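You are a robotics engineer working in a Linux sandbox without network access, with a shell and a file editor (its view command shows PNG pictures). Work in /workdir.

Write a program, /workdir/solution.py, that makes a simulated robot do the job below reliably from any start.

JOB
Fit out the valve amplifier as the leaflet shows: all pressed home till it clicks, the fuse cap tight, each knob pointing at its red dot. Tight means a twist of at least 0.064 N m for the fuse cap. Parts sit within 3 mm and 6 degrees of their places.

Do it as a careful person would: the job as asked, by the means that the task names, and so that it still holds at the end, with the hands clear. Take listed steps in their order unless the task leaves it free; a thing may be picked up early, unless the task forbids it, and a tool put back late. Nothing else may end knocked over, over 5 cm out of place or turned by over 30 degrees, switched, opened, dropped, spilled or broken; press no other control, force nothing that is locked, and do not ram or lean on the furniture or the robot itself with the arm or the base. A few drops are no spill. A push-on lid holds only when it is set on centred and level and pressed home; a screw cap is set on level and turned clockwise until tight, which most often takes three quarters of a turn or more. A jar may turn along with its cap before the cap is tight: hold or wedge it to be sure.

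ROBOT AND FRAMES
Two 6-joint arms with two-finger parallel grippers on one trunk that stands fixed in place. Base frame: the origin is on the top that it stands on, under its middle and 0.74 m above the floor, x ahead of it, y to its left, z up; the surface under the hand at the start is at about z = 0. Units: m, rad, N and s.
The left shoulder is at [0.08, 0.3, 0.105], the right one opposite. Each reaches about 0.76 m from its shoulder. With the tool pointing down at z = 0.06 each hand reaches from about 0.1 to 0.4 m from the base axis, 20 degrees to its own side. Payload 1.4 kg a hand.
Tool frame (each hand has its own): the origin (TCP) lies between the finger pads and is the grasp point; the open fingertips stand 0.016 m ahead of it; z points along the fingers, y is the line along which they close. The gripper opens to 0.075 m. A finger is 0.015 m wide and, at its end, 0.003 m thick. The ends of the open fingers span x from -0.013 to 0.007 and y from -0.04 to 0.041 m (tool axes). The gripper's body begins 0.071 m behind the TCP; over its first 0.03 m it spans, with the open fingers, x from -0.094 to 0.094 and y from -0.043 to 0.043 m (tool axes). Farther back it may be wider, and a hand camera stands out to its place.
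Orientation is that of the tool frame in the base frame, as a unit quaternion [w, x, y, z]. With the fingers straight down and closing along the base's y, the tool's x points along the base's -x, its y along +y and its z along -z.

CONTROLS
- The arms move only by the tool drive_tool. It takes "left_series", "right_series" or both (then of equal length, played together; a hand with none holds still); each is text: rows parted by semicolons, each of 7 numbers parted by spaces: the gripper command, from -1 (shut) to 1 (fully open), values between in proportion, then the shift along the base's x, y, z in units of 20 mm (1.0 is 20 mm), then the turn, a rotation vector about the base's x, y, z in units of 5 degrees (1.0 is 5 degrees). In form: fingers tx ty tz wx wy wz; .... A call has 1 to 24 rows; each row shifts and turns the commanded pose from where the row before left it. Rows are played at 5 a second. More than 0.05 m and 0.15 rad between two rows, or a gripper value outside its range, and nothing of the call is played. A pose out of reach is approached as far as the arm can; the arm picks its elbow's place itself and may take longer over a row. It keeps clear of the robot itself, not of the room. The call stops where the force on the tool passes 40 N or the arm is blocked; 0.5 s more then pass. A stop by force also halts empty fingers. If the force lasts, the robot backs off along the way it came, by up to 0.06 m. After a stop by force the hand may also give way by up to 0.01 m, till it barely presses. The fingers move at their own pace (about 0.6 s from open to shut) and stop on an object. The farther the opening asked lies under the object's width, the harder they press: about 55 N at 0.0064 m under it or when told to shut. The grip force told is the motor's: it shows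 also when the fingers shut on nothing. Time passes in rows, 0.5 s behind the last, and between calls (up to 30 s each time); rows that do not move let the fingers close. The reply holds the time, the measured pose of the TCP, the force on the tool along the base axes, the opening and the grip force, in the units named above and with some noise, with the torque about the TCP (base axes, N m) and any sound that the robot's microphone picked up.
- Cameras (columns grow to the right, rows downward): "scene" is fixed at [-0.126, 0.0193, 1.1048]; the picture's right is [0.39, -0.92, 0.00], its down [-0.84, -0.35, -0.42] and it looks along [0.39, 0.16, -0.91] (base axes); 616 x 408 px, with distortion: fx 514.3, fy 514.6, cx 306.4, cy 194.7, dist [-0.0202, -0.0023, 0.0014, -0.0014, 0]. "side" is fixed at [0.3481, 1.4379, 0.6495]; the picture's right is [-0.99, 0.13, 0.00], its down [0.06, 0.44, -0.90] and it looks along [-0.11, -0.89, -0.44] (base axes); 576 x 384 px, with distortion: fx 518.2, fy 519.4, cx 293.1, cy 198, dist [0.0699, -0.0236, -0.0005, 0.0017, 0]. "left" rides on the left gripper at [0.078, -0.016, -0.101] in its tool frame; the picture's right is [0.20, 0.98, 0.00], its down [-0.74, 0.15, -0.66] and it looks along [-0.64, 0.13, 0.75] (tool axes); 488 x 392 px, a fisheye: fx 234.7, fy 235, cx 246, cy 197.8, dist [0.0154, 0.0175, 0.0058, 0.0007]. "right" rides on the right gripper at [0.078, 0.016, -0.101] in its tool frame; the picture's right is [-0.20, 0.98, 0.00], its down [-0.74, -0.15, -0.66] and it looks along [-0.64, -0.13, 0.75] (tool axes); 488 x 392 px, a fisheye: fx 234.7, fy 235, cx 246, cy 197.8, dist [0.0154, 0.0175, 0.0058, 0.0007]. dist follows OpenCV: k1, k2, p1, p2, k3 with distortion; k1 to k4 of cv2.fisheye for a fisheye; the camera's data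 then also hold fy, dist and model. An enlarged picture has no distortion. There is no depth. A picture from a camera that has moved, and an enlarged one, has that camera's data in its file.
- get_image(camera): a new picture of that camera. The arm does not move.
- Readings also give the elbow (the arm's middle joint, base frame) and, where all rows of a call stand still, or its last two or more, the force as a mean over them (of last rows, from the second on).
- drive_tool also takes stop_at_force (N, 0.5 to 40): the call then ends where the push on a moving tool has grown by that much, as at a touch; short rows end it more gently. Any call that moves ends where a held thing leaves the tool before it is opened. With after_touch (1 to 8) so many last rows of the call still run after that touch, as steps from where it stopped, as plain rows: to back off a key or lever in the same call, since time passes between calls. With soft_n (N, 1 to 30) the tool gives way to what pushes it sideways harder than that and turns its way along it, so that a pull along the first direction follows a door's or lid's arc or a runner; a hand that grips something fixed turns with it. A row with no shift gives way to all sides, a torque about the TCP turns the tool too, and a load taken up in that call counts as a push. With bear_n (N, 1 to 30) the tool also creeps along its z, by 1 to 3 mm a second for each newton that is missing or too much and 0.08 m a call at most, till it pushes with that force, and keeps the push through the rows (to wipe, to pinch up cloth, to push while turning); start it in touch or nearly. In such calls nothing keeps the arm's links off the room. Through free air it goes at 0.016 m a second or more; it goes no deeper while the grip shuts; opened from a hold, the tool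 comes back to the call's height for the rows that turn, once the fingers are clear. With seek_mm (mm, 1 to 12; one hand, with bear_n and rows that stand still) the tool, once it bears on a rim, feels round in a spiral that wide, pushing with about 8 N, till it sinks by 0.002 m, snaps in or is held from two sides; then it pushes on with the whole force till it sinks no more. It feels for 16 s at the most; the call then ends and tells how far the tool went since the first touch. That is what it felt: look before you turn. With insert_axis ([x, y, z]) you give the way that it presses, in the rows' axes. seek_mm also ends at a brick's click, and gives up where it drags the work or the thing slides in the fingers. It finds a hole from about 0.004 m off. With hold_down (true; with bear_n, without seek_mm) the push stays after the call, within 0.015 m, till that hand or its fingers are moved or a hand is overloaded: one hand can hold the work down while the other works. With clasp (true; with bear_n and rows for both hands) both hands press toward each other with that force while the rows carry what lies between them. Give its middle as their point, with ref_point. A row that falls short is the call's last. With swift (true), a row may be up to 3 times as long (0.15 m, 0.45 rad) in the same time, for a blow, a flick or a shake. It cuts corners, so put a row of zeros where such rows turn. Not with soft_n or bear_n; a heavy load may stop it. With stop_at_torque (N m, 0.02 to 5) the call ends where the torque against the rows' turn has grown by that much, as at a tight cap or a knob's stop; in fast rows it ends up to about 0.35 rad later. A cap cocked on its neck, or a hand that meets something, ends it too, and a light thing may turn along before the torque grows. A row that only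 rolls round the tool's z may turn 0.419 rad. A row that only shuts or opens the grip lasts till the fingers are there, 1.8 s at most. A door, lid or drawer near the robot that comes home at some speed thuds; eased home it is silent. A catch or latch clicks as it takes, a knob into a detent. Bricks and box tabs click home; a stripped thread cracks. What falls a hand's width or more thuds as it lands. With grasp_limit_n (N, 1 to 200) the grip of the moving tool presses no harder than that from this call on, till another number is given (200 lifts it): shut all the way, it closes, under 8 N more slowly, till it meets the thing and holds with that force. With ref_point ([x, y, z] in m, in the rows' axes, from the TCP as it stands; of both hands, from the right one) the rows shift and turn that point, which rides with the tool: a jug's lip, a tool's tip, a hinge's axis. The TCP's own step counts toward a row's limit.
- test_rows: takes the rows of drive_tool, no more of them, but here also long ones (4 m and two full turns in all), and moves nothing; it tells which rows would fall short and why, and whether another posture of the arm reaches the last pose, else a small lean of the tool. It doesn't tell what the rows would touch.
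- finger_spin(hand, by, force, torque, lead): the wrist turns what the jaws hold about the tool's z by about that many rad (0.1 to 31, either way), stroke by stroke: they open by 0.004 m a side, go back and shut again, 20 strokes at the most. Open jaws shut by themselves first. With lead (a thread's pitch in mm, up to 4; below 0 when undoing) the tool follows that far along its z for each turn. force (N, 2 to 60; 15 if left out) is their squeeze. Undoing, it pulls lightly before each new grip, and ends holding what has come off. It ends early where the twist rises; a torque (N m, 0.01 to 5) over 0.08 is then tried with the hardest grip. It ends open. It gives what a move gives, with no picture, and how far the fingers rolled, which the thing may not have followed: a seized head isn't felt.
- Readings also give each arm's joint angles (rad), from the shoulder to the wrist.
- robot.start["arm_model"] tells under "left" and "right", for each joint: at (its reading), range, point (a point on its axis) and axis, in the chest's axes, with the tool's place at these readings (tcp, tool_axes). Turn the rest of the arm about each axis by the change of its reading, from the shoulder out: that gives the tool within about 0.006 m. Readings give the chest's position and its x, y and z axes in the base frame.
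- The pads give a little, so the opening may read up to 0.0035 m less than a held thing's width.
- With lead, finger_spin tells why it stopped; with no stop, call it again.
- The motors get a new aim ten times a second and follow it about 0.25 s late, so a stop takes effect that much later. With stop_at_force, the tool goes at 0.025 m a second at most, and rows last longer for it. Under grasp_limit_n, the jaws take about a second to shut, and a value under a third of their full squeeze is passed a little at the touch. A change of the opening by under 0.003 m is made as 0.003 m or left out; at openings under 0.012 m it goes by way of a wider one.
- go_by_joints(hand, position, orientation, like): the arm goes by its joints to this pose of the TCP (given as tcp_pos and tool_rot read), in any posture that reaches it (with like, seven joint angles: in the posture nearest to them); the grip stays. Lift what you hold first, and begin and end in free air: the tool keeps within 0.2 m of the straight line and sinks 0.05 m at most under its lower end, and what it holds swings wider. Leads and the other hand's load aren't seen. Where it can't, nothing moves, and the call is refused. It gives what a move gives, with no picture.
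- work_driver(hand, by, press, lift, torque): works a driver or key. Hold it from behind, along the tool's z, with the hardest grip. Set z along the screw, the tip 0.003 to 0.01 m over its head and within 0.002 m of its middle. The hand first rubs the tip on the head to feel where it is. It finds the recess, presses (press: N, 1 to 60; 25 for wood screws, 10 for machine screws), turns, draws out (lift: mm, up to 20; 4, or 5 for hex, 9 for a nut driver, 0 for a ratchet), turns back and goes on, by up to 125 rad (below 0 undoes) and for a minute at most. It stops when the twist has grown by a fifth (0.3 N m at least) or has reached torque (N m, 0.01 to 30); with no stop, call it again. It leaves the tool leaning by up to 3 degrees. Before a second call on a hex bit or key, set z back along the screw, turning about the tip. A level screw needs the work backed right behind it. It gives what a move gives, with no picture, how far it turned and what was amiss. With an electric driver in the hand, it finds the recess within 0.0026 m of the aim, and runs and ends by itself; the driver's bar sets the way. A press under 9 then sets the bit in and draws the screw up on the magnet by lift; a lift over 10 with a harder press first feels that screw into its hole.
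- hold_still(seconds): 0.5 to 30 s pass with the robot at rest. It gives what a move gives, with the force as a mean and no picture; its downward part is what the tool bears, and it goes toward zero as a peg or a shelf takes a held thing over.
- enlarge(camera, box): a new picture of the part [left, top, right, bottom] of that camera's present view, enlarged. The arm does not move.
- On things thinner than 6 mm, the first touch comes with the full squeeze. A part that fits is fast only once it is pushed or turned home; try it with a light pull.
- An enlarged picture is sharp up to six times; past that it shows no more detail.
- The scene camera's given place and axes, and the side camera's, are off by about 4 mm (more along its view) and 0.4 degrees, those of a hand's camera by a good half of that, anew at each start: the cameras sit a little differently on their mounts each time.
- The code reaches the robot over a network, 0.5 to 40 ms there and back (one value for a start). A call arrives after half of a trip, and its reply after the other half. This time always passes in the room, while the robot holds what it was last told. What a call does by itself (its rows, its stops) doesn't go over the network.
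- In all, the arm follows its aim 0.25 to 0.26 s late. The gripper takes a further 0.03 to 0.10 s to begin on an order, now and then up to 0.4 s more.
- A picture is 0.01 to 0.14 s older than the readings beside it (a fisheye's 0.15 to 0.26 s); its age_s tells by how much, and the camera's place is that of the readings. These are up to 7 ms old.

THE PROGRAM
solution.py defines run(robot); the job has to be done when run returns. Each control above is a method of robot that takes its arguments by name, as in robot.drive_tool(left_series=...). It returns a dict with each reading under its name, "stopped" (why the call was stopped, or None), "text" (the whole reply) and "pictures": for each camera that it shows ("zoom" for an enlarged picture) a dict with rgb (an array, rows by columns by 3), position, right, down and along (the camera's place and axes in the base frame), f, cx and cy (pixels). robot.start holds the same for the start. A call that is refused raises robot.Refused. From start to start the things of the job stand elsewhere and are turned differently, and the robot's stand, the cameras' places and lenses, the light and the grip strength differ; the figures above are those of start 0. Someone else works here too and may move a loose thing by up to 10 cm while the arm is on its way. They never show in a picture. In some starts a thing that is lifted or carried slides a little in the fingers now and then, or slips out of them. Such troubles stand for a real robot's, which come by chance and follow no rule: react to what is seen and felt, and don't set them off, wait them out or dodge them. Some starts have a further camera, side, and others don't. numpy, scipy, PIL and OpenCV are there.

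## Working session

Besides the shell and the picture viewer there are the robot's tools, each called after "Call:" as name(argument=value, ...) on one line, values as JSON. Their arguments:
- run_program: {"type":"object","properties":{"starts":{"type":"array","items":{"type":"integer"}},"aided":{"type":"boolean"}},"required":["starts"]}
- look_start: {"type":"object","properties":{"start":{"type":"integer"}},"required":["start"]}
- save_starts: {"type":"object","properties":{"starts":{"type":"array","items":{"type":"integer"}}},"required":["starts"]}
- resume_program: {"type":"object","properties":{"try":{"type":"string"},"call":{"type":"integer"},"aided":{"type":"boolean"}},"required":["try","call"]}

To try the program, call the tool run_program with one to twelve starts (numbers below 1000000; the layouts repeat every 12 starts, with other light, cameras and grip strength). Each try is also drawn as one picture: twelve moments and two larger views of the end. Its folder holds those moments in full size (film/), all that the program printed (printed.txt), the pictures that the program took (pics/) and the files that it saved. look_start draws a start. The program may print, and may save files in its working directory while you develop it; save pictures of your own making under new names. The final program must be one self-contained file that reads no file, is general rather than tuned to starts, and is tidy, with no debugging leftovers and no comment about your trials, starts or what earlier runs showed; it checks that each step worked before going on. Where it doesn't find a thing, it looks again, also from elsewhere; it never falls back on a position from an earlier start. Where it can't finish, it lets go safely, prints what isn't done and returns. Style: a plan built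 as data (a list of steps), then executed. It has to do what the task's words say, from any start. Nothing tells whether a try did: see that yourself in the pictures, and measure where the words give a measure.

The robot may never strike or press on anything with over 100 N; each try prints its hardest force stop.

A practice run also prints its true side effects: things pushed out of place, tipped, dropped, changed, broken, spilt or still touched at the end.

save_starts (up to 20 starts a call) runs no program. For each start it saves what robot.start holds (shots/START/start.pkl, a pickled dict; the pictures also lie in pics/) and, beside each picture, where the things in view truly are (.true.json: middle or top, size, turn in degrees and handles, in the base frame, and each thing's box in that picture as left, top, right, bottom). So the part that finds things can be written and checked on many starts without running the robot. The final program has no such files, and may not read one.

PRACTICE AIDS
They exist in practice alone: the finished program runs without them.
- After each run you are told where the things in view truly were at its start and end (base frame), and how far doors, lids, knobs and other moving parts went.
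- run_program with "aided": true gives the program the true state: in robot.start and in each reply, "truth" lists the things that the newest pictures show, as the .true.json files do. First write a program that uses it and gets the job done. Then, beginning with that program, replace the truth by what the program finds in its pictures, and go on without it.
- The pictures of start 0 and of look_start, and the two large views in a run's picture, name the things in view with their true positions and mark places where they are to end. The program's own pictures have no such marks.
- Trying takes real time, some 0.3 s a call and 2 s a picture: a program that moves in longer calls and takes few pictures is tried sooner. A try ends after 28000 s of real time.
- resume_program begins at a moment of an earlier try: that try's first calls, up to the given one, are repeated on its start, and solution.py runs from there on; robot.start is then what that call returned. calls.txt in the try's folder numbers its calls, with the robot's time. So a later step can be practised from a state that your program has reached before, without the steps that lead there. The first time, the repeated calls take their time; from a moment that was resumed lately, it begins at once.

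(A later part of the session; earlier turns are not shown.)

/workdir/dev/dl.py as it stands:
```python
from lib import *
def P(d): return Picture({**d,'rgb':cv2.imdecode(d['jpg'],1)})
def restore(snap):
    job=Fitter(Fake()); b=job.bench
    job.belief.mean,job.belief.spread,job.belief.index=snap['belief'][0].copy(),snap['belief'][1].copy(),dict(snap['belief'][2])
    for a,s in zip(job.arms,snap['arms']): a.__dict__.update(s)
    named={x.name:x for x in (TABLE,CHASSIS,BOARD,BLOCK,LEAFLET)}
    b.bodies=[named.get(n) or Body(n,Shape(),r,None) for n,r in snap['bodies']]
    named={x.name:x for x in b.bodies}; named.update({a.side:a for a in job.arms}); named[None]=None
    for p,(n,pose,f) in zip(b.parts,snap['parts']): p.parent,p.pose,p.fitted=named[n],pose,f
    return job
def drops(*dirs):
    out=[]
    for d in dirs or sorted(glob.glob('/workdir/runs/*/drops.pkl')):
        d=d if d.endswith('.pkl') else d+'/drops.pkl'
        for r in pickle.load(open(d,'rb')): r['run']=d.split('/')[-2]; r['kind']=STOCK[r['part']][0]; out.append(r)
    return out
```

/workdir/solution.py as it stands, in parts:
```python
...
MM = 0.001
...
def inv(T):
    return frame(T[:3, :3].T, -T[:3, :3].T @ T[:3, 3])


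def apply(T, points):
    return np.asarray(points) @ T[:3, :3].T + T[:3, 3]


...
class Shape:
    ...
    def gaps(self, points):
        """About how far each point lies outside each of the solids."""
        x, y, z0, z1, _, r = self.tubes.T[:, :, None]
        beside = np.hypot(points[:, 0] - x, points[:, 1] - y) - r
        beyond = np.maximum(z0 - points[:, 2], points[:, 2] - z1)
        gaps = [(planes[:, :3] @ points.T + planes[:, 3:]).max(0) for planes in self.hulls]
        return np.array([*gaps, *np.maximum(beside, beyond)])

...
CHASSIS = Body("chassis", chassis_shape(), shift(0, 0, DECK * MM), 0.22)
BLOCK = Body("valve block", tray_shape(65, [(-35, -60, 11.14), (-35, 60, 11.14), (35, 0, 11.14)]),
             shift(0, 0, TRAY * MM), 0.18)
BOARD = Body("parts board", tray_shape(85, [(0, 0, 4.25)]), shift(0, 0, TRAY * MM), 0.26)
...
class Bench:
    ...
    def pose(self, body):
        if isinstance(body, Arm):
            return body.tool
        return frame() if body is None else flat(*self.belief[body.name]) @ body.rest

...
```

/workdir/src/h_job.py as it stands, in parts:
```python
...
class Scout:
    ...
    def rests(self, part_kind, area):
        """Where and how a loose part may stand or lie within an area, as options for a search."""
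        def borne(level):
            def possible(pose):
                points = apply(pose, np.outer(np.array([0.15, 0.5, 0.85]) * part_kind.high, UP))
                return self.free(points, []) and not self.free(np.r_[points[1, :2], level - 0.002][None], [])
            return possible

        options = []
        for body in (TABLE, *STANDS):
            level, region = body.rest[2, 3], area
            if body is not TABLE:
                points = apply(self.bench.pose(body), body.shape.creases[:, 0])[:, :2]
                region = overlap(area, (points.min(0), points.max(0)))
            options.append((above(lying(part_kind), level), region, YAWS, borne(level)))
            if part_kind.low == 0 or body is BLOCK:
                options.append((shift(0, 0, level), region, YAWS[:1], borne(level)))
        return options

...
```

```bash
cd /workdir; sed -n 260,500p src/h_job.py; cat dev/ex.py
```

```text
                              bench.landmarks(part.parent)).reshape(holds.shape[:2])
                taking += 3 * np.arccos(-(pose @ holds)[..., 2, 2].clip(-1, 1)) ** 2
            for place in places if np.isfinite(taking).any() else ():
                goal, setting = bench.pose_of(place), np.full(taking.shape, np.inf)
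                fixed = part.kind is KNOB or not stands(goal)
                worth = np.isfinite(taking) if fixed else np.isfinite(taking).any(0) & np.ones(taking.shape, bool)
                lifts = (0, place.entry, max(place.entry + 0.015, clear_top(part.kind, goal)))
                setting[worth] = rate(arm, goal @ holds[worth], lifts, opening, solids,
                                      None if place.parent is TABLE else bench.landmarks(place.parent), place.force)
                cost = taking[:, None] + setting[None] + place.cost
                if fixed:
                    cost[~np.eye(len(YAWS), dtype=bool)] = np.inf
                i, j, k = np.unravel_index(np.argmin(cost), cost.shape)
                if cost[i, j, k] < best.cost:
                    best = Way(cost[i, j, k], arm, part, holds[i, k], place, holds[j, k])
        return best if best.arm else None

    def choose(self, parts, places):
        """The best way that the controller allows, if a few tries find one."""
        for _ in range(10):
            way = self.best_way(parts, places)
            if way is None:
                return None
            arm = way.arm
            ends = [(self.bench.pose_of(way.place) @ way.setting, way.place.force)]
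            ends += [(self.bench.pose_of(way.part) @ way.grasp, 0)] * (way.part.parent is not arm)
            barred = [q for q, force in ((arm.posture_for(tool), force) for tool, force in ends)
                      if not arm.allows(pushing(q, force))]
            if not barred:
                break
            arm.shunned += barred
        return way

    def approach(self, arm, tool):
        """Goes to about APPROACH above a tool pose, from where the hand can see whether the way down is free."""
        self.park(but=arm)
        postures = [arm.posture_for(above(tool, share * APPROACH)) for share in (1.0, 0.7, 0.4, 0.0)]
        posture = next((q for q in postures if slack(q) > -0.12), None)
        if posture is None:
            raise Failure("a pose is out of reach")
        self.travel(arm, posture.clip(LOWEST + 0.04, HIGHEST - 0.04))

    def pictures(self, arm, part):
        """A wide picture and a close one of a part."""
        arm.wait()
        wide = arm.camera.wide()
        return [wide, arm.camera.close_up(wide, skin(part.kind, inv(arm.eye) @ self.bench.pose_of(part)))]

    def confirm(self, arm, body, pictures, but=()):
        if body is TABLE:
            self.bench.take_bearings(arm, pictures[0])
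        elif not self.bench.sight(arm, body, pictures, but):
            self.doubts.append(body)
            raise Failure(f"the {body.name} is not where it was")

    def see_loose(self, arm, part):
        """Finds the part that is about to be taken."""
        bench, pictures = self.bench, self.pictures(arm, part)
        if part.parent in STANDS:
            self.confirm(arm, part.parent, pictures, [part])
            pose = bench.pose_of(part)
            bench.single_out(part, place_of(pose), shift(0, 0, pose[2, 3]), (1.5 * MM, 1.5 * MM, 2 * DEG))
        else:
            bench.take_bearings(arm, pictures[0])
            self.belief.loosen(self.belief.index[part.parent.name], (0.5 * MM, 0.5 * MM, DEG))
        if part.kind is KNOB and stands(part.parent.rest):
            turned = pointer_turn(pictures[1], inv(arm.eye) @ bench.pose_of(part))
            self.belief.mean[self.belief.index[part.parent.name][2]] += turned * (abs(turned) > 15 * DEG)
        if not bench.sight(arm, part.parent, pictures[::-1]):
            bench.lose(part)
            self.doubts.append(min(STANDS, key=lambda body: norm(bench.pose(body)[:3, 3] - part.pose[:3, 3])))
            raise Failure(f"the {part.kind.name} is not where it was")

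    def take(self, way, places):
        arm, part, bench = way.arm, way.part, self.bench
        top = clear_top(part.kind, bench.pose_of(part))
        arm.opening = opening_for(part.kind, from_above(way.grasp))
        self.approach(arm, above(bench.pose_of(part) @ way.grasp, top))
        self.see_loose(arm, part)
        way = self.choose([part], places)
        if way is None or way.arm is not arm:
            return
        self.travel(arm, arm.posture_for(above(bench.pose_of(part) @ way.grasp, top + 0.004)))
        for height in (top - 0.008, 0.002, 0):
            self.see_loose(arm, part)
            if arm.reach(above(bench.pose_of(part) @ way.grasp, height)) > 0.003:
                raise Failure(f"the hand does not get to the {part.kind.name}")
        arm.set_opening(0, grasp_limit_n=HARDEST_GRIP)
        arm.wait(2)
        if not part.kind.width - 0.0045 < arm.width < 2 * part.kind.radius + 0.002:
            arm.set_opening(opening_for(part.kind, False))
            raise Failure(f"the fingers missed the {part.kind.name}")
        bench.move(part, arm, centred(inv(arm.tool) @ bench.pose_of(part)))
        part.times_taken += 1
        arm.rise(0.015, pace=0.005)
        arm.rise(max(top - 0.015, 0.02))

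    def check_grip(self, arm):
        """Tells whether the arm still has its part; if not, the part counts as lost from here."""
        part = self.bench.parts_on(arm)[0]
        if arm.width < part.kind.width - 0.0045:
            self.bench.lose(part)
        return part.parent is arm

    def watch(self, way):
        """Finds the place and the held part in one view."""
        arm, part = way.arm, way.part
        pictures = self.pictures(arm, part)
        if not self.check_grip(arm):
            raise Failure(f"the {part.kind.name} slipped out")
        self.confirm(arm, way.place.parent, pictures)
        prior, covers = centred(part.pose), self.bench.covers(arm.eye, arm, [part, *self.bench.bodies])
        carry, fits = carry_spread(inv(prior)), []
        for spread in (IN_HAND, SLID):
            spread = carry @ spread @ carry.T + spread_of((0, 0, 0), (0, 0, 4))
            fits.append(fit_shape(pictures[::-1], part.kind.shape, inv(arm.mount) @ prior, spread, covers))
        fit = fits[1] if fits[1].share > fits[0].share + 0.06 else fits[0]
        if fit.share > 0.25:
            part.pose = arm.mount @ fit.pose

    def aim(self, way, height, turned=0.0):
        """The tool pose that has the held part on its place's axis at this height."""
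        goal, part = above(self.bench.pose_of(way.place), height) @ flat(0, 0, turned), way.part
        if part.kind is KNOB:
            return goal @ inv(part.pose)
        R = (goal @ way.setting)[:3, :3]
        R = swing(R @ part.pose[:3, 2], goal[:3, 2]) @ R
        return frame(R, goal[:3, 3] - R @ part.pose[:3, 3])

    def offset(self, way):
        """How far the part's foot is from its place."""
        return self.bench.pose_of(way.part)[:3, 3] - self.bench.pose_of(way.place)[:3, 3]

    def bring(self, part, places):
        """Carries a held part to just above the best of the places and gives the way chosen."""
        for first in (True, False):
            way = self.choose([part], places)
            if way is None:
                raise Failure(f"the {part.kind.name} can't be set down as it is held")
            if first:
                self.approach(way.arm, self.aim(way, way.place.entry + 0.015))
            else:
                self.travel(way.arm, way.arm.posture_for(self.aim(way, way.place.entry + 0.015)))
            self.watch(way)
        way.arm.reach(self.aim(way, way.place.entry + 0.005))
        self.watch(way)
        if way.place.catch < way.place.entry:
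            way.arm.reach(self.aim(way, way.place.entry + 0.002))
            way.arm.slide(self.aim(way, way.place.catch + 0.006), pace=0.004)
            self.watch(way)
        way.arm.reach(self.aim(way, way.place.catch + 0.003))
        return way

    def push(self, way, force, trim=0.0, stir=0.0):
        """Aims the held part at its place's axis, as deep as it is now, and pushes it down with this force.

        A share (trim) of what it is off is made up for good; stir is the radius of a spiral that closes on the axis.
        Gives how far it sank.
        """
        off = self.offset(way)
        tool = self.aim(way, off[2])
        spiral = [shift(*(stir * k / 20 * np.array([np.cos(k), np.sin(k), 0]))) @ tool for k in range(20, 0, -1)]
        way.arm.lean((spiral if stir else []) + [tool], force, -trim * off * (1, 1, 0))
        return off[2] - self.offset(way)[2]

    def sink(self, way):
        """Lets the held part down until it bears lightly on something."""
        rests = 0
        while rests < 2 and self.offset(way)[2] > -0.006:
            sunk = self.push(way, LIGHT + 0.5 * rests, trim=0.5 * (rests == 0))
            rests = 0 if sunk > 0.7 * MM else rests + 1

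    def enter(self, way):
        """Lets the held part down onto its place and feels round, pressing lightly, until it is in."""
        for count, stir in enumerate((0, 3, 4, 4, 5, 5, 6, 3, 4, 5, 6)):
            if stir and count % 2 == 0:
                self.watch(way)
            if stir:
                self.push(way, LIGHT, trim=0.7, stir=stir * MM)
            self.sink(way)
            off = self.offset(way)
            if not way.place.catch or off[2] < way.place.catch - 1.7 * MM or norm(off[:2]) < way.place.lead:
                return
        raise Failure(f"the {way.part.kind.name} does not go in")

    def release(self, way):
        """Takes the load off the part, lets go of it where it is meant to be and lifts the hand clear."""
        arm, part, place = way.arm, way.part, way.place
        arm.relax()
        arm.set_opening(opening_for(part.kind, from_above(way.setting)))
        arm.wait()
        if place.parent is TABLE:
            spot = place_of(self.bench.pose_of(part) @ inv(lying(part.kind)))
            self.bench.single_out(part, spot, lying(part.kind), (8 * MM, 8 * MM, 5 * DEG))
        else:
            self.bench.move(part, place.parent, place.pose)
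        arm.rise(clear_top(part.kind, self.bench.pose_of(part)))

    def homes(self, part):
        """The free places in the stock where a part can stand."""
        places = []
        for other, body, *spot in STOCK:
            if other.low == part.kind.low and (other is FUSE) == (part.kind is FUSE):
                depth, pose = -part.kind.low - spot[2] * MM, shift(*np.array(spot) * MM)
                points = skin(part.kind, self.bench.pose(body) @ pose)
                if self.free(np.maximum(points, (-np.inf, -np.inf, (TRAY + 3) * MM)), [part]):
                    yaws = YAWS[::6] if part.kind is KNOB else [0]
                    places += [Place(body, pose @ flat(0, 0, yaw), depth, depth, lead=MM) for yaw in yaws]
        return places

    def stopovers(self, part, goal):
        """The free places in the stock, each with the cost of going on from there to a goal."""
        parent, pose, places = part.parent, part.pose, []
        for place in self.homes(part):
            part.parent, part.pose = place.parent, place.pose
            way = self.best_way([part], [goal])
            places += [place._replace(cost=way.cost)] if way else []
        part.parent, part.pose = parent, pose
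        return places

    def beds(self, part):
        """Places on the table nearby where a part would lie so that it can be taken for standing up."""
        start, places = self.bench.pose_of(part)[:3, 3], []
        arm = min(self.arms, key=lambda arm: norm(start - arm.base))
        solids, top = self.bench.obstacles(arm, [part]), 0.028 + part.kind.radius
        slanted = [hold for hold in grasps(part.kind, False) if -0.55 < hold[2, 2] < -0.4]
        holds = (frame(turn(2, YAWS[::12]))[:, None] @ slanted).reshape(-1, 4, 4)
        room = np.array(list(itertools.product((-0.025, 0.025), (-0.025, 0.025), (0,))))
        for turned in np.arange(-80, 81, 20) * DEG:
            found = []
            for step in np.array(list(itertools.product(np.arange(-3, 4) * 0.035, repeat=2))):
                spot = start[:2] + step
                pose = flat(*spot, np.arctan2(*(arm.base[:2] - spot)[::-1]) + turned) @ lying(part.kind)
                if self.free((skin(part.kind, pose)[:, None] + room).reshape(-1, 3), [part, TABLE]):
                    cost = rate(arm, pose @ holds, (0, top), opening_for(part.kind, False), solids).min()
                    found.append(Place(TABLE, pose, cost=cost + 5 * norm(step)))
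            places += sorted(found, key=lambda place: place.cost)[:3]
        return places


from dl import *
def lying(k): return tipped(k,90*DEG)
Look = namedtuple("Look", "picture eye covers")
ASTRAY = spread_of((12, 12, 12), (10, 10, 10))

def distinct(guesses, part_kind, most):
    kept = []
    for guess in sorted(guesses, key=lambda guess: -guess[0]):
        ends = apply(guess[1] @ middle(part_kind), np.outer((-0.03, 0.03), UP))
        if all(norm(ends - other).max() > 0.009 for _, other in kept):
            kept.append((guess, ends))
            if len(kept) == most:
                break
    return [guess for guess, _ in kept]

def gaps(job,k,pose):
    core=apply(pose,np.outer(np.linspace(0.2,0.8,4)*k.high,UP)); sk=skin(k,pose)
    S=job.bench.solids()
    return min(s.gaps(apply(inv(p),core)).min() for s,p in S),min(s.gaps(apply(inv(p),sk)).min() for s,p in S)
def guess_poses(look, part_kind, spot, job):
    picture, back, shape = look.picture, inv(look.eye), part_kind.shape
    length = part_kind.high - part_kind.low
    grain = round(max(0.12 * part_kind.radius, 0.8 * MM) * picture.data["f"] / norm(spot - look.eye[:3, 3]), 1)
    guesses = []
    for tilt, level in itertools.product(np.array([0, 30, 60, 90, 120] + [150, 180]*int(part_kind.low==0)) * DEG, (-0.01,0.015) if length > 0.04 else (0,)):
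        rest = frame(turn(1, tilt), (0, 0, spot[2] + level)) @ inv(middle(part_kind))
        yaws = YAWS if np.sin(tilt) > 0.1 else YAWS[:1]
        guesses += [(score, flat(*place) @ rest) for score, *place in scan(picture, look.eye, shape, rest, around(spot, 0.035), yaws, grain)]
    tried = []
    guesses=[g for g in distinct(guesses,part_kind,150) if gaps(job,part_kind,g[1])[0]>-0.008]
    for _, pose in distinct(guesses, part_kind, 40):
        fit = settle([picture], shape, back @ pose, back @ pose, ASTRAY, look.covers, (3.5, 2.5, 1.6, 1.0, 0.8))
        tried.append((likeness(picture, shape, fit.pose, look.covers), look.eye @ fit.pose, fit.spread))
    return distinct(tried, part_kind, 6)

def cross_check(looks, part_kind, pose, spread):
    ray = unit(apply(inv(pose), looks[0].eye[:3, 3]))
    spread = spread + np.pad(np.outer(ray, ray), (0, 3)) * 0.015 ** 2
    scores=[]
    for look in looks[1:] + looks[:1]:
        fit = fit_shape([look.picture], part_kind.shape, inv(look.eye) @ pose, spread + spread_of((1.5, 1.5, 1.5), (1.5, 1.5, 1.5)), look.covers)
        pose, spread = look.eye @ fit.pose, fit.spread
        scores.append(likeness(look.picture, part_kind.shape, fit.pose, look.covers))
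    return np.mean(scores), pose, scores

def looks_of(r):
    L=[]
    for v in r['views']:
        job=restore(v['snap']); a=[a for a in job.arms if a.side==v['side']][0]
        L.append(Look(P(v['close']),a.eye,job.bench.covers(a.eye,a))); L[-1].picture.faintest=float(os.environ.get('FA',0.07))
    return L,job
def examine(L,job,k,spot):
    out=[]
    for i,look in enumerate(L):
        for g in guess_poses(look,k,spot,job): out.append(cross_check(L[i:]+L[:i],k,g[1],g[2]))
    out=[(sc-PEN(job,k,pose,spot),pose,scs) for sc,pose,scs in out]
    return distinct(out,k,4)
def PEN(job,k,pose,spot):
    core,sk=gaps(job,k,pose)
    return 0.1*(core<0)+0.1*(sk>0.008)+0.1*(norm((pose@middle(k))[:3,3]-spot)>0.06)
if __name__=='__main__':
    D=drops(); rng=np.random.default_rng(0); R={}
    for i in eval(sys.argv[1]):
        if i>=len(D): break
        r=D[i]; k=r['kind']
        if len(r['views'])<2: continue
        t=time.time(); L,job=looks_of(r); c=np.array(r['mine'][0]['centre'])
        res=examine(L,job,k,c+rng.normal(size=3)*0.007); R[i]=res
        s=f"{i} {k.name[:9]} tilt {r['mine'][0]['tilt']} z{c[2]/MM:.0f}:"
        for sc,pose,scs in res[:3]: s+=f" | {sc:.2f} t{tilt_of(pose)/DEG:.0f} d{norm((pose@middle(k))[:3,3]-c)/MM:.0f}"
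        print(s,np.round(res[0][2],2),np.round(np.array(gaps(job,k,res[0][1]))/MM),f'{time.time()-t:.0f}s',flush=True)
    pickle.dump(R,open(f'/tmp/ex{sys.argv[2]}.pkl','wb'))
```

```bash
cd /workdir/dev; cat dl.py drop.py x10.py lib.py ed.py; cat hooks.py
```

```text
from lib import *
def P(d): return Picture({**d,'rgb':cv2.imdecode(d['jpg'],1)})
def restore(snap):
    job=Fitter(Fake()); b=job.bench
    job.belief.mean,job.belief.spread,job.belief.index=snap['belief'][0].copy(),snap['belief'][1].copy(),dict(snap['belief'][2])
    for a,s in zip(job.arms,snap['arms']): a.__dict__.update(s)
    named={x.name:x for x in (TABLE,CHASSIS,BOARD,BLOCK,LEAFLET)}
    b.bodies=[named.get(n) or Body(n,Shape(),r,None) for n,r in snap['bodies']]
    named={x.name:x for x in b.bodies}; named.update({a.side:a for a in job.arms}); named[None]=None
    for p,(n,pose,f) in zip(b.parts,snap['parts']): p.parent,p.pose,p.fitted=named[n],pose,f
    return job
def drops(*dirs):
    out=[]
    for d in dirs or sorted(glob.glob('/workdir/runs/*/drops.pkl')):
        d=d if d.endswith('.pkl') else d+'/drops.pkl'
        for r in pickle.load(open(d,'rb')): r['run']=d.split('/')[-2]; r['kind']=STOCK[r['part']][0]; out.append(r)
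    return out
# ======== drop harness
RNG=np.random.default_rng(0); ARMED={'on':False}
_drive=Arm.drive
def drive(self,steps,**o):
    if ARMED['on'] and self.opening==0 and len(steps)>=ARMED['min'] and np.any(steps):
        ARMED['on']=False
        k=int(RNG.integers(0,len(steps))); w=self.width; steps=list(steps)+[np.zeros(6)]*4
        head=self.series(steps[max(0,k-20):k])[self.side+'_series']
        if k>20: _drive(self,steps[:k-20])
        self.opening=w+0.008
        tail=self.series(steps[k:k+3])[self.side+'_series']
        self.read(self.robot.drive_tool(**{self.side+'_series':';'.join(x for x in (head,tail) if x)}))
        print('DROP at',(self.tool[:3,3]/MM).round(0),'row',k,'of',len(steps)-4)
        self.opening=0; self.wait(4); self.aimed=None
        raise Failure('the held thing left the tool (harness)')
    return _drive(self,steps,**o)
Arm.drive=drive
def small(p): return {**{k:v for k,v in p.data.items() if k!='rgb'},'jpg':cv2.imencode('.png',p.rgb)[1]}
def snapshot(job):
    b=job.bench
    nm=lambda p: None if p is None else p.side if isinstance(p,Arm) else p.name
    return dict(belief=(job.belief.mean.copy(),job.belief.spread.copy(),dict(job.belief.index)),
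        arms=[dict(q=a.q.copy(),mount=a.mount,width=a.width,opening=a.opening) for a in job.arms],
        bodies=[(x.name,x.rest) for x in b.bodies],parts=[(nm(p.parent),p.pose,p.fitted) for p in b.parts])
KEEP=False; VERB=False
def collect(robot):
    global RNG
    RNG=np.random.default_rng(int(robot.start['pictures']['scene']['rgb'].sum()))
    job=Fitter(robot); job.survey(); b=job.bench; D=[]
    cams=[Camera(robot,n) for n in ('scene','side') if n in robot.start['pictures']]
    first=int(RNG.integers(0,4)); Fitter.hunt=lambda self,part: job.bench.single_out(part,np.r_[2,2,0],frame(),(MM,MM,DEG))
    for step in PLAN:
        if step.finish is None: continue
        big=step.kind.low<0
        if PLAN.index(step)<first:
            if step is not PLAN[2]: job.carry_out(step)
            continue
        if step is PLAN[-1]: continue
        try:
            while job.doubts: job.look_over(job.doubts.pop(0))
            cand=[p for p in b.parts if p.kind is step.kind and not p.fitted and p.parent in STANDS]
            if not cand: continue
            job.park(); ref=[c.wide() for c in cams]; before=snapshot(job)
            job.fetch(cand,step.place)
            held=[p for p in b.parts if p.parent in job.arms]
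            if not held: continue
            part=held[0]; arm=part.parent
            ARMED.update(on=True,min=6)
            try: job.bring(part,[step.place])
            except Failure as e: print(e)
            job.back_off()
            if part.parent is not None: print('still held'); job.put_down(part); continue
            job.park(); now=[c.wide() for c in cams]; T=SPY.last_truth
            old=[t['centre'] for t in D[-1]['truth']] if D else []
            key=part.kind.name.split()[0 if big else -1]
            known=[b.pose_of(p)[:3,3] for p in b.parts if p is not part and p.kind is part.kind]
            mine=[t for t in T if key in t['name'] and (key!='fuse' or t['name'].endswith('fuse')) and 'size' in t and all(norm(np.array(t['centre'][:2])-k[:2])>0.012 for k in known)]
            print('DROPPED',part.kind.name,[(t['name'],t['centre'],t['tilt'],t['yaw']) for t in mine])
            rec=dict(part=b.parts.index(part),ref=[small(p) for p in ref],now=[small(p) for p in now],before=before,after=snapshot(job),truth=T,mine=mine,views=[])
            D.append(rec)
            if mine:
                spot=np.array(mine[0]['centre']); eyes=[]
                for k in range(3):
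                    a=job.vantage(spot,eyes)
                    if not a: break
                    wide=a.camera.wide(); b.take_bearings(a,wide); eyes.append(a.eye)
                    r=0.025+(part.kind.high-part.kind.low)/2
                    close=a.camera.close_up(wide,apply(inv(a.eye),spot+r*turn(2,YAWS)[:,0]),370)
                    rec['views'].append(dict(side=a.side,wide=small(wide),close=small(close),snap=snapshot(job),truth=SPY.last_truth))
                b.single_out(part,np.r_[spot[:2],0],shift(0,0,spot[2]-0.01),(MM,MM,DEG))
            else: b.single_out(part,np.r_[2,2,0],frame(),(MM,MM,DEG))
            part.fitted=True
        except (Failure,robot.Refused) as e:
            print('trouble',e); ARMED['on']=False
            try: job.back_off()
            except Failure: pass
        pickle.dump(D,open('drops.pkl','wb'))
    job.park()
run=guarded(collect)
import os; os.environ["OMP_NUM_THREADS"]=os.environ["OPENBLAS_NUM_THREADS"]="1"
import glob,pickle,sys,time
for f in sorted(glob.glob('/workdir/src/[a-y]*.py')): exec(compile(open(f).read(),f,'exec'))
from mont import mont
np.set_printoptions(precision=4,suppress=True,linewidth=170)
def draw(pic,items,scale=1,gain=1.0):
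    im=cv2.resize(np.clip(pic.rgb*float(gain),0,255).astype(np.uint8),None,fx=scale,fy=scale,interpolation=cv2.INTER_CUBIC)
    for k,(shape,pose,covers) in enumerate(items):
        e=visible_edges(pic,shape,pose,covers)
        for u,v in (e.pixels+0.5)*scale-0.5: cv2.circle(im,(int(u*8),int(v*8)),6,[(0,255,255),(255,0,255),(255,255,0),(0,255,0)][k%4],-1,cv2.LINE_AA,3)
    return im
def mkshape(d):
    s=Shape(); s.__dict__.update(d); return s
def load(path):
    L=pickle.load(open(path,'rb'))
    for l in L:
        l['P']=lambda l=l:[Picture({**p,'rgb':cv2.imdecode(p['jpg'],1)}) for p in l['pics']]
        l['S']=mkshape(l['shape']); l['C']=[(mkshape(c),p,m) for c,p,m in l['covers']]; l['fit']=Fit(*l['fit'])
    return L
def tw(T): d=twist(T); return f'{(d[:3]/MM).round(1)} {(d[3:]/DEG).round(1)}'
def data(path):
    D=pickle.load(open(path,'rb'))
    for d in D: d['P']=lambda d=d:Picture({**d['pic'],'rgb':cv2.imdecode(d['pic']['jpg'],1)})
    return D
cv2.setNumThreads(1)
LAY={0:((.293,.282,-83),(.245,.55,-90),(.286,-.048,-59),(.137,.647,35),(.556,.133,-84)),1:((.251,.059,0),(.245,.35,-90),(.29,-.169,-71),(.116,.435,-5),(.56,-.07,-86)),
2:((.302,.084,-99),(.245,.35,-90),(.241,-.215,-96),None,(.554,-.063,-96)),3:((.269,.071,82),(.25,.347,-96),(.245,-.25,-104),(.17,.448,-20),(.557,-.059,-90)),
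4:((.277,.288,-83),(.195,.55,-90),(.271,-.025,-90),(.06,.631,170),(.527,.141,-92)),5:((.252,.278,-90),(.245,.55,-90),(.256,-.03,-85),(.107,.595,-10),(.534,.087,-92)),
6:((.245,.277,-80),(.245,.55,-90),(.243,-.035,-93),(.118,.65,146),(.533,.176,-103)),7:((.24,.085,79),(.245,.35,-90),(.283,-.254,-87),(.161,.449,162),(.53,-.107,-97)),
8:((.247,.021,-166),(.259,.349,-87),(.324,-.249,-88),None,(.551,-.039,-89)),9:((.291,-.221,-74),(.245,.05,-90),(.267,-.551,-110),(.125,.148,47),(.566,-.413,-95)),
10:((.286,.32,85),(.251,.598,-89),(.313,-.003,-88),(.11,.678,99),(.548,.144,-84)),11:((.248,.069,3),(.245,.35,-90),(.25,-.173,-61),(.123,.43,41),(.562,-.068,-86))}
class Fake:
    def __init__(s): s.start=pickle.load(open('/workdir/shots/0/start.pkl','rb'))
def fake_job(k):
    job=Fitter(Fake()); L=LAY[k]
    for a in job.arms: a.q=np.array([2.2*a.sign,-0.05,1.25,1.45,0,0])
    for body,p in zip((CHASSIS,BLOCK,BOARD,None,LEAFLET),L):
        if body: job.bench.add(body,np.r_[p[:2],p[2]*DEG],(MM,MM,DEG))
    if not job.bench.parts:
        for kd,body,*p in STOCK: job.bench.parts.append(Part(kd,body,shift(*np.array(p)*MM)))
    return job
def sub(path,old,new,count=1):
    path='/workdir/src/'+path
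    s=open(path).read(); assert s.count(old)>=1,(path,old); open(path,'w').write(s.replace(old,new,count))
def between(path,a,b,new):
    path='/workdir/src/'+path
    s=open(path).read(); i=s.index(a); j=s.index(b,i+1) if b else len(s); open(path,'w').write(s[:i]+new+s[j:])

# ======== dev hooks
import pickle, time, os, sys, traceback
np.set_printoptions(precision=2,suppress=True,linewidth=200)
LOG=[]; VERB=True; KEEP=True; T0=time.process_time()
class Spy:
    def __init__(s,robot): s._r=robot; s.start=robot.start; s.Refused=robot.Refused; s.n=0; s.t=0; s.last_truth=[]; s.last=None; s.fmax=0
    def __getattr__(s,name):
        f=getattr(s._r,name)
        def call(**k):
            r=f(**k); s.n+=1; s.t=r.get('time',s.t)
            if name=='drive_tool': s.last=r
            if r.get('truth') and name=='get_image': s.last_truth=r['truth']
            ex=[] if name=='test_rows' else [l for l in r['text'].split('\n') if not l.startswith(('left_','right_','chest','time','left joints','right joints','Picture','picture','stops so far'))]
            if (ex and name not in('get_image','enlarge')) or r.get('stopped'): print(f'   !{s.n}',name,[e[:170] for e in ex])
            return r
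        return call
def tw(T): d=twist(T); return f'{(d[:3]/MM).round(1)} {(d[3:]/DEG).round(1)}'
_fit=fit_shape
def fit_shape(pictures,shape,prior,spread,covers=(),start=None):
    t=time.time(); f=_fit(pictures,shape,prior,spread,covers,start)
    who=sys._getframe(1).f_code.co_name
    if who=='search': return f
    if KEEP:
        for p in pictures:
            if not hasattr(p,'small'): p.small={**{k:v for k,v in p.data.items() if k!='rgb'},'jpg':cv2.imencode('.jpg',p.rgb,[cv2.IMWRITE_JPEG_QUALITY,95,cv2.IMWRITE_JPEG_SAMPLING_FACTOR,cv2.IMWRITE_JPEG_SAMPLING_FACTOR_444])[1]}
        LOG.append(dict(who=who,pics=[p.small for p in pictures],prior=prior,spread=spread,fit=tuple(f),n=SPY.n,shape={k:(v.astype(np.float32) if k=='creases' else v) for k,v in shape.__dict__.items()},covers=[({**c.__dict__,'creases':None,'walls':None,'shows':None},p,m) for c,p,m in covers],truth=SPY.last_truth))
    else: LOG.append(0)
    body=sys._getframe(1).f_locals.get('body'); part=sys._getframe(1).f_locals.get('part')
    if VERB: print(f'       fit#{len(LOG)-1} {who} {body.name if body else part.kind.name if part else ""} @{SPY.n} share {f.share:.2f} n {f.count} step {tw(inv(prior)@f.pose)}')
    return f
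def save_log():
    if KEEP: pickle.dump(LOG,open('log.pkl','wb'))
def brief(a):
    if isinstance(a,Way): return f'[{a.arm.side} {a.part.kind.name} cost {a.cost:.1f} lean {180-tilt_of(a.grasp)/DEG:.0f} on {a.place.parent.name}]'
    if isinstance(a,Part): return a.kind.name
    if isinstance(a,(Body,Kind)): return a.name
    if isinstance(a,Step): return a.label
    if isinstance(a,Arm): return a.side
    if isinstance(a,Find): return f'like {a.likeness:.2f} {a.view.camera.name}'+(f' at {((a.view.eye@a.pose)[:3,3]/MM).round(0)} axis {(a.view.eye@a.pose)[:3,2]}' if a.pose is not None else '')
    if isinstance(a,(float,int,bool,np.floating)): return f'{a:.4g}'
    if isinstance(a,tuple) and len(a)==2 and np.ndim(a[0])==0 and np.size(a[1])==6: return f'{int(a[0])} {(a[1][:3]/MM).round(1)} {(a[1][3:]/DEG).round(1)}'
    if isinstance(a,np.ndarray) and a.size<=6: return str(a)
    return '' if a is None else '.'
def trace(cls,name,depth,before=True,after=None):
    f=getattr(cls,name)
    def g(self,*a,**k):
        head=' '*depth+f'{name}({", ".join(x for x in map(brief,a) if x!=".")}{" "+str({x:brief(y) for x,y in k.items()}) if k else ""})'
        if before: print(head,f'@{SPY.n} t {SPY.t:.0f} cpu {time.process_time()-T0:.0f}')
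        r=f(self,*a,**k)
        if after: print(head,'->',after(self,r,*a,**k))
        return r
    g.__name__=name; setattr(cls,name,g)
def rel(job,way):
    P=inv(job.bench.pose_of(way.place))@job.bench.pose_of(way.part)
    return f"{(job.offset(way)/MM).round(1)} tilt {(P[:2,2]/DEG).round(1)} yaw {yaw_of(P)/DEG:.1f}"
def truth_at(job,way):
    T=SPY.last_truth; c=[t for t in T if 'chassis' in t['name']]; out=''
    if c and way.place.parent is CHASSIS:
        C=flat(*c[0]['centre'][:2],c[0]['yaw']*DEG,DECK*MM)@way.place.pose
        for t in T:
            if way.part.kind.name.split()[-1 if way.part.kind in (KNOB,SHIELD,CAP,LENS) else 0] in t['name'] and 'size' in t:
                p=apply(inv(C),t['centre'])/MM
                if norm(p[:2])<20: out+=f" TRUE {p[:2].round(1)} z {t['foot_top_z'][0]/MM-C[2,3]/MM-way.part.kind.low/MM:.0f} tilt {t['tilt']} yaw {wrap(t['yaw']*DEG-yaw_of(C))/DEG:.0f}"
    return out
res=lambda s,r,*a,**k: brief(r)
for n in ('carry_out',): trace(Fitter,n,0)
for n in ('look_over','hunt','fit','put_down','take','back_off','locate'): trace(Fitter,n,1)
for n in ('search','choose','vantage'): trace(Fitter,n,4,False,res)
trace(Bench,'gauge',4,False,res)
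trace(Arm,'mean_torque',4,False,res)
trace(Bench,'lose',4)
trace(Fitter,'watch',3,False,lambda s,r,way: rel(s,way)+f' inhand {tw(way.grasp@way.part.pose)} w {way.arm.width/MM:.1f}'+truth_at(s,way))
trace(Fitter,'inspect',3,False,lambda s,r,way: truth_at(s,way))
trace(Fitter,'wrench',1,False,res)
_allows=Arm.allows
def allows(self,q):
    r=_allows(self,q)
    if not r: print('barred',self.side,q,round(self_gap(self.base,q)/MM))
    return r
Arm.allows=allows
_push=Fitter.push
def push(self,way,force,trim=0.0,stir=0.0):
    r=_push(self,way,force,trim,stir); s=way.arm.side
    print(f'     push {force:g}{" stir %g"%(stir/MM) if stir else ""} @{SPY.n} {rel(self,way)} F {SPY.last.get(s+"_mean force",SPY.last[s+"_contact_force"])}')
    return r
Fitter.push=push
_run=run
def guarded(f):
    def run(robot):
        global SPY
        SPY=Spy(robot)
        try: f(SPY)
        except Exception: print(traceback.format_exc())
        finally: save_log()
        print('END calls',SPY.n,'t',SPY.t,'cpu',round(time.process_time()-T0)); print('.'*900)
    return run
run=guarded(_run)
```

```bash
cd /workdir/dev; ls; cat m3.py m5.py | head -120; ls /tmp/ex*.pkl
```

```text
an1.py
an2.py
ba.py
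base0.py
c1.py
c2.py
c3.py
cal_c.py
cal_f.py
cal_models.py
cal_p2.py
cal_parts.py
cap1.py
dl.py
drop.py
e1.py
e2.py
e3.py
ed.py
ex.py
f1.py
f2.py
f3.py
f4.py
f5.py
f6.py
f7.py
fing0.py
hooks.py
kin0.py
lib.py
m1.py
m2.py
m3.py
m4.py
m5.py
mont.py
ortho.py
p1.py
pv.py
rf.py
s1.py
s2.py
s3.py
s4.py
s5.py
s6.py
s7.py
s8.py
s9.py
sideview.py
truth.py
v.py
x1.py
x10.py
x2.py
x3.py
x4.py
x5.py
x6.py
x7.py
x8.py
x9.py
from dl import *
D=drops(*sys.argv[2:]); ims=[]; lab=[]
for i,r in enumerate(D):
    for v in r['views'][:int(sys.argv[1])]:
        im=P(v['close']).rgb; ims.append((255*(im/255.)**0.7).astype(np.uint8)); lab.append(f"{i} {r['kind'].name} {r['mine'][0]['tilt']}")
print(len(ims),im.shape); mont(ims,7,'/tmp/m.png',(240,240),lab)
from ex import *
D=drops(); R={}
for f in glob.glob('/tmp/ex?.pkl'): R.update(pickle.load(open(f,'rb')))
ims=[];lab=[]
for a in sys.argv[1:]:
    i,h=map(int,a.split(':')); r=D[i]; L,job=looks_of(r)
    for l in L:
        pose=inv(l.eye)@R[i][h][1]; im=draw(l.picture,[(r['kind'].shape,pose,l.covers)] if os.environ.get('E') else [],1.5)
        u,v=(l.picture.project(apply(inv(l.eye),np.array(r['mine'][0]['centre'])))*1.5).astype(int); w=int(os.environ.get('W',190))
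        im=np.pad(im,((w,w),(w,w),(0,0)))[v:v+2*w,u:u+2*w]
        ims.append((255*(im/255.)**0.8).astype(np.uint8)); lab.append(a)
mont(ims,6,'/tmp/m.png',(300,300),lab)
/tmp/exe.pkl
/tmp/exf.pkl
```

```bash
cd /workdir; sed -i -E 's/lying\(part_kind\)/tipped(part_kind, 90 * DEG)/; s/lying\(part\.kind\)/tipped(part.kind, 90 * DEG)/g' src/h_job.py; grep -n "lying(" src/*.py; cat src/[a-y]*.py > solution.py; python -m py_compile solution.py; cp -r src /tmp/src_bak3; cd dev; python - <<'E'
from dl import *
D=drops()
for i,r in enumerate(D):
    m=r['mine'][0] if r['mine'] else None
    job=restore(r['after'])
    s=''
    if m:
        c=np.array(m['centre'])
        g=[(round(sh.gaps(apply(inv(p),c[None])).min()/MM),b.name) for b in (CHASSIS,BOARD,BLOCK) for sh,p in [(b.shape,job.bench.pose(b))]]
        s=f"{(c/MM).round(0)} tilt {m['tilt']} near {min(g)}"
    print(i,r['run'],r['kind'].name,s)
E
```

```text
0 025_start60 rectifier valve [316. 254.  75.] tilt 95 near (20, 'chassis')
1 025_start60 valve shield [314.  95.  14.] tilt 90 near (18, 'chassis')
2 025_start60 valve shield [336. 408. 128.] tilt 90 near (14, 'chassis')
3 025_start60 fuse cap [321. -77.  33.] tilt 0 near (13, 'parts board')
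4 025_start60 pilot lens [257.  95.   9.] tilt 119 near (11, 'chassis')
5 025_start60 knob [274.  89.  11.] tilt 90 near (19, 'chassis')
6 025_start60 knob [273.  31.  31.] tilt 90 near (11, 'parts board')
7 025_start62 rectifier valve [297. 247. 102.] tilt 0 near (34, 'chassis')
8 025_start62 output valve [328. 226.  71.] tilt 91 near (16, 'chassis')
9 025_start62 output valve [263. 278.  33.] tilt 88 near (13, 'valve block')
10 025_start62 valve shield [131. -97.  14.] tilt 90 near (31, 'parts board')
11 025_start62 fuse [ 262. -205.   36.] tilt 0 near (16, 'parts board')
12 025_start62 pilot lens [ 273. -124.    9.] tilt 180 near (8, 'parts board')
13 025_start62 knob [300.  87.  65.] tilt 0 near (11, 'chassis')
14 026_start61 rectifier valve [246. 200.  17.] tilt 88 near (54, 'chassis')
15 026_start61 output valve [116. 435.  15.] tilt 91 near (39, 'valve block')
16 026_start61 preamp valve [246.  75.  66.] tilt 90 near (12, 'chassis')
17 026_start61 preamp valve [338. 267.  10.] tilt 90 near (18, 'valve block')
18 026_start61 valve shield [213.  73.  70.] tilt 90 near (16, 'chassis')
19 026_start61 fuse [ 304. -158.   36.] tilt 0 near (16, 'parts board')
20 026_start61 fuse cap [403.  34.  66.] tilt 88 near (12, 'chassis')
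21 026_start61 pilot lens [ 422. -161.    9.] tilt 0 near (39, 'parts board')
22 026_start61 knob [ 273. -118.   29.] tilt 0 near (9, 'parts board')
23 026_start61 knob [297.  19.  65.] tilt 0 near (11, 'chassis')
24 026_start63 preamp valve [490. 165.  10.] tilt 90 near (116, 'chassis')
25 026_start63 preamp valve [323. 165.  66.] tilt 90 near (12, 'chassis')
26 026_start63 valve shield [ 307. -303.   52.] tilt 0 near (32, 'parts board')
27 026_start63 valve shield [ 310. -162.   27.] tilt 63 near (17, 'parts board')
28 026_start63 pilot lens [322. 103.  65.] tilt 161 near (11, 'chassis')
29 026_start63 knob [261.  60.  65.] tilt 180 near (11, 'chassis')
30 026_start64 output valve [ 60. 631.  15.] tilt 91 near (47, 'valve block')
31 026_start64 preamp valve [252. 399.  66.] tilt 90 near (12, 'chassis')
32 026_start64 preamp valve [211. 532.  30.] tilt 90 near (10, 'valve block')
33 026_start64 valve shield [237. 242.  70.] tilt 90 near (16, 'chassis')
34 026_start64 valve shield [423. 297.  14.] tilt 90 near (56, 'chassis')
35 026_start64 fuse [266. -18.  36.] tilt 0 near (16, 'parts board')
36 026_start64 fuse cap [266. -74.  33.] tilt 0 near (13, 'parts board')
37 026_start64 pilot lens [269.  24.  29.] tilt 0 near (9, 'parts board')
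38 026_start64 knob [201.  76.  11.] tilt 90 near (14, 'parts board')
39 026_start64 knob [335.  31.  31.] tilt 90 near (11, 'parts board')
40 026_start67 rectifier valve [131. 132.  18.] tilt 87 near (31, 'chassis')
41 026_start67 output valve [161. 449.  15.] tilt 91 near (35, 'valve block')
42 026_start67 preamp valve [418.  73.  10.] tilt 90 near (87, 'chassis')
43 026_start67 preamp valve [320. 258.  10.] tilt 90 near (17, 'chassis')
44 026_start67 valve shield [ 383. -185.   13.] tilt 90 near (12, 'parts board')
45 026_start67 valve shield [339. -86.  14.] tilt 90 near (40, 'chassis')
46 026_start67 fuse [353. -37.   3.] tilt 90 near (44, 'chassis')
47 026_start67 fuse cap [335. -64.  10.] tilt 88 near (31, 'chassis')
48 026_start67 pilot lens [584. 222.   9.] tilt 90 near (220, 'chassis')
49 026_start67 knob [433.  37.   9.] tilt 0 near (108, 'chassis')
50 026_start67 knob [301.  71.  65.] tilt 0 near (10, 'chassis')
51 026_start68 output valve [234. 252.  15.] tilt 92 near (32, 'valve block')
52 026_start68 output valve [432. 215.  16.] tilt 91 near (58, 'chassis')
53 026_start68 preamp valve [266. 222.  10.] tilt 90 near (63, 'valve block')
54 026_start68 preamp valve [543. 223.  10.] tilt 90 near (166, 'chassis')
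55 026_start68 valve shield [381. -83.  14.] tilt 90 near (44, 'chassis')
56 026_start68 valve shield [ 322. -102.   14.] tilt 90 near (48, 'chassis')
57 026_start68 fuse [ 336. -250.   23.] tilt 90 near (3, 'parts board')
58 026_start68 fuse cap [313. -49.  66.] tilt 90 near (12, 'chassis')
59 026_start68 knob [ 264. -309.   29.] tilt 0 near (9, 'parts board')
60 026_start68 knob [ 260. -193.   29.] tilt 0 near (9, 'parts board')
61 026_start69 preamp valve [176.  61.  30.] tilt 90 near (10, 'valve block')
62 026_start69 preamp valve [220. -54.  29.] tilt 0 near (12, 'chassis')
63 026_start69 valve shield [ 416. -602.   14.] tilt 90 near (63, 'parts board')
64 026_start69 valve shield [ 370. -655.   14.] tilt 90 near (38, 'parts board')
65 026_start69 fuse [ 229. -520.   23.] tilt 90 near (3, 'parts board')
66 026_start69 fuse cap [ 235. -551.   33.] tilt 180 near (13, 'parts board')
67 026_start69 pilot lens [ 203. -368.    9.] tilt 161 near (38, 'chassis')
68 026_start69 knob [ 290. -344.   65.] tilt 0 near (11, 'chassis')
69 026_start69 knob [ 328. -572.   31.] tilt 90 near (11, 'parts board')
```

Call:
run_program(starts=[100,101,102])

```text
start 100: the program ran to its end; ended at 1506 s after 1395 calls; force stops 0; side effects: none; picture: runs/027_start100/film.png
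truly, at the start (base frame, m): valve amplifier chassis middle [0.277, 0.288, 0.057], turned -83.0 degrees; ceramic fuse middle [0.271, -0.025, 0.024], turned -90.0 degrees; output valve middle [0.06, 0.631, 0.015], turned 80.0 degrees; output valve middle [0.255, 0.585, 0.052], turned -90.0 degrees; rectifier valve middle [0.195, 0.515, 0.056], turned -90.0 degrees; preamp valve middle [0.13, 0.515, 0.042], turned -90.0 degrees; valve shield middle [0.332, 0.034, 0.052], turned -90.0 degrees; preamp valve middle [0.26, 0.515, 0.042], turned -90.0 degrees; valve shield middle [0.333, -0.082, 0.052], turned -90.0 degrees; pointer knob middle [0.208, 0.033, 0.029], turned -90.0 degrees; pointer knob middle [0.209, -0.025, 0.029], turned -90.0 degrees; pointer knob middle [0.209, -0.083, 0.029], turned -90.0 degrees; fuse cap middle [0.271, -0.083, 0.033], turned -90.0 degrees; pilot lens middle [0.27, 0.033, 0.029], turned -90.0 degrees; red band t-shirt middle [0.327, -0.273, 0.037], its own corners (two of the hem, then the upper outer ends) [[0.386, -0.247, 0.001], [0.336, -0.294, 0.001], [0.222, -0.261, 0.006], [0.301, -0.232, 0.001]], the middle of its top edge [0.315, -0.259, 0.076], 16% lying open; amplifier leaflet middle [0.527, 0.141, 0.133], turned -92.0 degrees
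truly, at the end (base frame, m): valve amplifier chassis middle [0.277, 0.289, 0.057], turned -83.0 degrees; ceramic fuse middle [0.277, 0.188, 0.075], turned -158.0 degrees; output valve middle [0.318, 0.35, 0.1], turned 132.0 degrees; output valve middle [0.325, 0.294, 0.1], turned 142.0 degrees; rectifier valve middle [0.331, 0.239, 0.104], turned -159.0 degrees; preamp valve middle [0.253, 0.368, 0.09], turned 142.0 degrees; valve shield middle [0.253, 0.368, 0.09], turned -83.0 degrees; preamp valve middle [0.226, 0.415, 0.09], turned -53.0 degrees; valve shield middle [0.226, 0.415, 0.09], turned -53.0 degrees; pointer knob middle [0.227, 0.268, 0.068], turned -83.0 degrees; pointer knob middle [0.22, 0.322, 0.068], turned -83.0 degrees; pointer knob middle [0.233, 0.213, 0.068], turned -83.0 degrees; fuse cap middle [0.277, 0.188, 0.083], turned -23.0 degrees; pilot lens middle [0.241, 0.148, 0.068], turned -84.0 degrees; valve block middle [0.195, 0.55, 0.01], turned -90.0 degrees
left output valve: the output valve is not where it was
The amplifier is fitted out.

start 101: the program ran to its end; ended at 1681 s after 1531 calls; force stops 0; side effects: none; picture: runs/027_start101/film.png
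truly, at the start (base frame, m): valve amplifier chassis middle [0.252, 0.278, 0.057], turned -90.0 degrees; output valve middle [0.107, 0.595, 0.015], turned -100.0 degrees; output valve middle [0.305, 0.585, 0.052], turned -90.0 degrees; rectifier valve middle [0.245, 0.515, 0.056], turned -90.0 degrees; preamp valve middle [0.18, 0.515, 0.042], turned -90.0 degrees; valve shield middle [0.313, 0.032, 0.052], turned -85.0 degrees; preamp valve middle [0.31, 0.515, 0.042], turned -90.0 degrees; valve shield middle [0.323, -0.084, 0.052], turned -85.0 degrees; pointer knob middle [0.19, 0.022, 0.029], turned -85.0 degrees; pointer knob middle [0.194, -0.036, 0.029], turned -85.0 degrees; pointer knob middle [0.199, -0.093, 0.029], turned -85.0 degrees; fuse cap middle [0.261, -0.088, 0.033], turned -85.0 degrees; pilot lens middle [0.252, 0.027, 0.029], turned -85.0 degrees; red band t-shirt middle [0.377, -0.272, 0.037], its own corners (two of the hem, then the upper outer ends) [[0.436, -0.247, 0.001], [0.386, -0.294, 0.001], [0.271, -0.261, 0.006], [0.351, -0.232, 0.001]], the middle of its top edge [0.363, -0.254, 0.073], 17% lying open; amplifier leaflet middle [0.534, 0.087, 0.133], turned -92.0 degrees; valve block middle [0.245, 0.55, 0.01], turned -90.0 degrees
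truly, at the end (base frame, m): valve amplifier chassis middle [0.252, 0.278, 0.057], turned -91.0 degrees; output valve middle [0.301, 0.334, 0.101], turned -170.0 degrees; output valve middle [0.3, 0.277, 0.1], turned -75.0 degrees; rectifier valve middle [0.3, 0.221, 0.104], turned -150.0 degrees; preamp valve middle [0.239, 0.36, 0.09], turned -165.0 degrees; valve shield middle [0.239, 0.36, 0.09], turned -75.0 degrees; preamp valve middle [0.218, 0.41, 0.09], turned -46.0 degrees; valve shield middle [0.218, 0.41, 0.09], turned 15.0 degrees; pointer knob middle [0.199, 0.208, 0.068], turned -93.0 degrees; pointer knob middle [0.2, 0.318, 0.068], turned -91.0 degrees; pointer knob middle [0.2, 0.263, 0.068], turned -91.0 degrees; fuse cap middle [0.239, 0.178, 0.083], turned -16.0 degrees; pilot lens middle [0.199, 0.143, 0.068], turned -91.0 degrees; valve block middle [0.245, 0.55, 0.01], turned -90.0 degrees
outer shield: the hand does not get to the valve shield
left knob: the knob is not where it was
middle knob: the knob does not go in
The amplifier is fitted out.

start 102: the program ran to its end; ended at 1568 s after 1452 calls; force stops 0; side effects: none; picture: runs/027_start102/film.png
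truly, at the start (base frame, m): valve amplifier chassis middle [0.245, 0.277, 0.057], turned -80.0 degrees; ceramic fuse middle [0.243, -0.035, 0.024], turned -93.0 degrees; output valve middle [0.118, 0.65, 0.015], turned 56.0 degrees; output valve middle [0.305, 0.585, 0.052], turned -90.0 degrees; rectifier valve middle [0.245, 0.515, 0.056], turned -90.0 degrees; preamp valve middle [0.18, 0.515, 0.042], turned -90.0 degrees; valve shield middle [0.308, 0.02, 0.052], turned -93.0 degrees; preamp valve middle [0.31, 0.515, 0.042], turned -90.0 degrees; valve shield middle [0.302, -0.096, 0.052], turned -93.0 degrees; pointer knob middle [0.184, 0.026, 0.029], turned -93.0 degrees; pointer knob middle [0.181, -0.032, 0.029], turned -93.0 degrees; pointer knob middle [0.179, -0.09, 0.029], turned -93.0 degrees; fuse cap middle [0.24, -0.093, 0.033], turned -93.0 degrees; pilot lens middle [0.246, 0.023, 0.029], turned -93.0 degrees; red band t-shirt middle [0.377, -0.272, 0.037], its own corners (two of the hem, then the upper outer ends) [[0.436, -0.247, 0.001], [0.386, -0.294, 0.001], [0.271, -0.261, 0.006], [0.351, -0.232, 0.001]], the middle of its top edge [0.364, -0.255, 0.073], 17% lying open; amplifier leaflet middle [0.533, 0.176, 0.133], turned -103.0 degrees
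truly, at the end (base frame, m): valve amplifier chassis middle [0.245, 0.277, 0.057], turned -80.0 degrees; ceramic fuse middle [0.25, 0.177, 0.075], turned -157.0 degrees; output valve middle [0.283, 0.341, 0.1], turned 79.0 degrees; output valve middle [0.292, 0.285, 0.1], turned 159.0 degrees; rectifier valve middle [0.302, 0.23, 0.104], turned -157.0 degrees; preamp valve middle [0.218, 0.356, 0.09], turned -95.0 degrees; valve shield middle [0.218, 0.356, 0.09], turned 9.0 degrees; valve shield middle [0.189, 0.402, 0.09], turned 54.0 degrees; pointer knob middle [0.187, 0.308, 0.068], turned -81.0 degrees; pointer knob middle [0.205, 0.2, 0.068], turned -83.0 degrees; pointer knob middle [0.196, 0.254, 0.068], turned -83.0 degrees; fuse cap middle [0.25, 0.177, 0.083], turned 115.0 degrees; pilot lens middle [0.216, 0.136, 0.068], turned 132.0 degrees; valve block middle [0.247, 0.551, 0.01], turned -91.0 degrees
pilot lens: the pilot lens is not where it was
The amplifier is fitted out.
```

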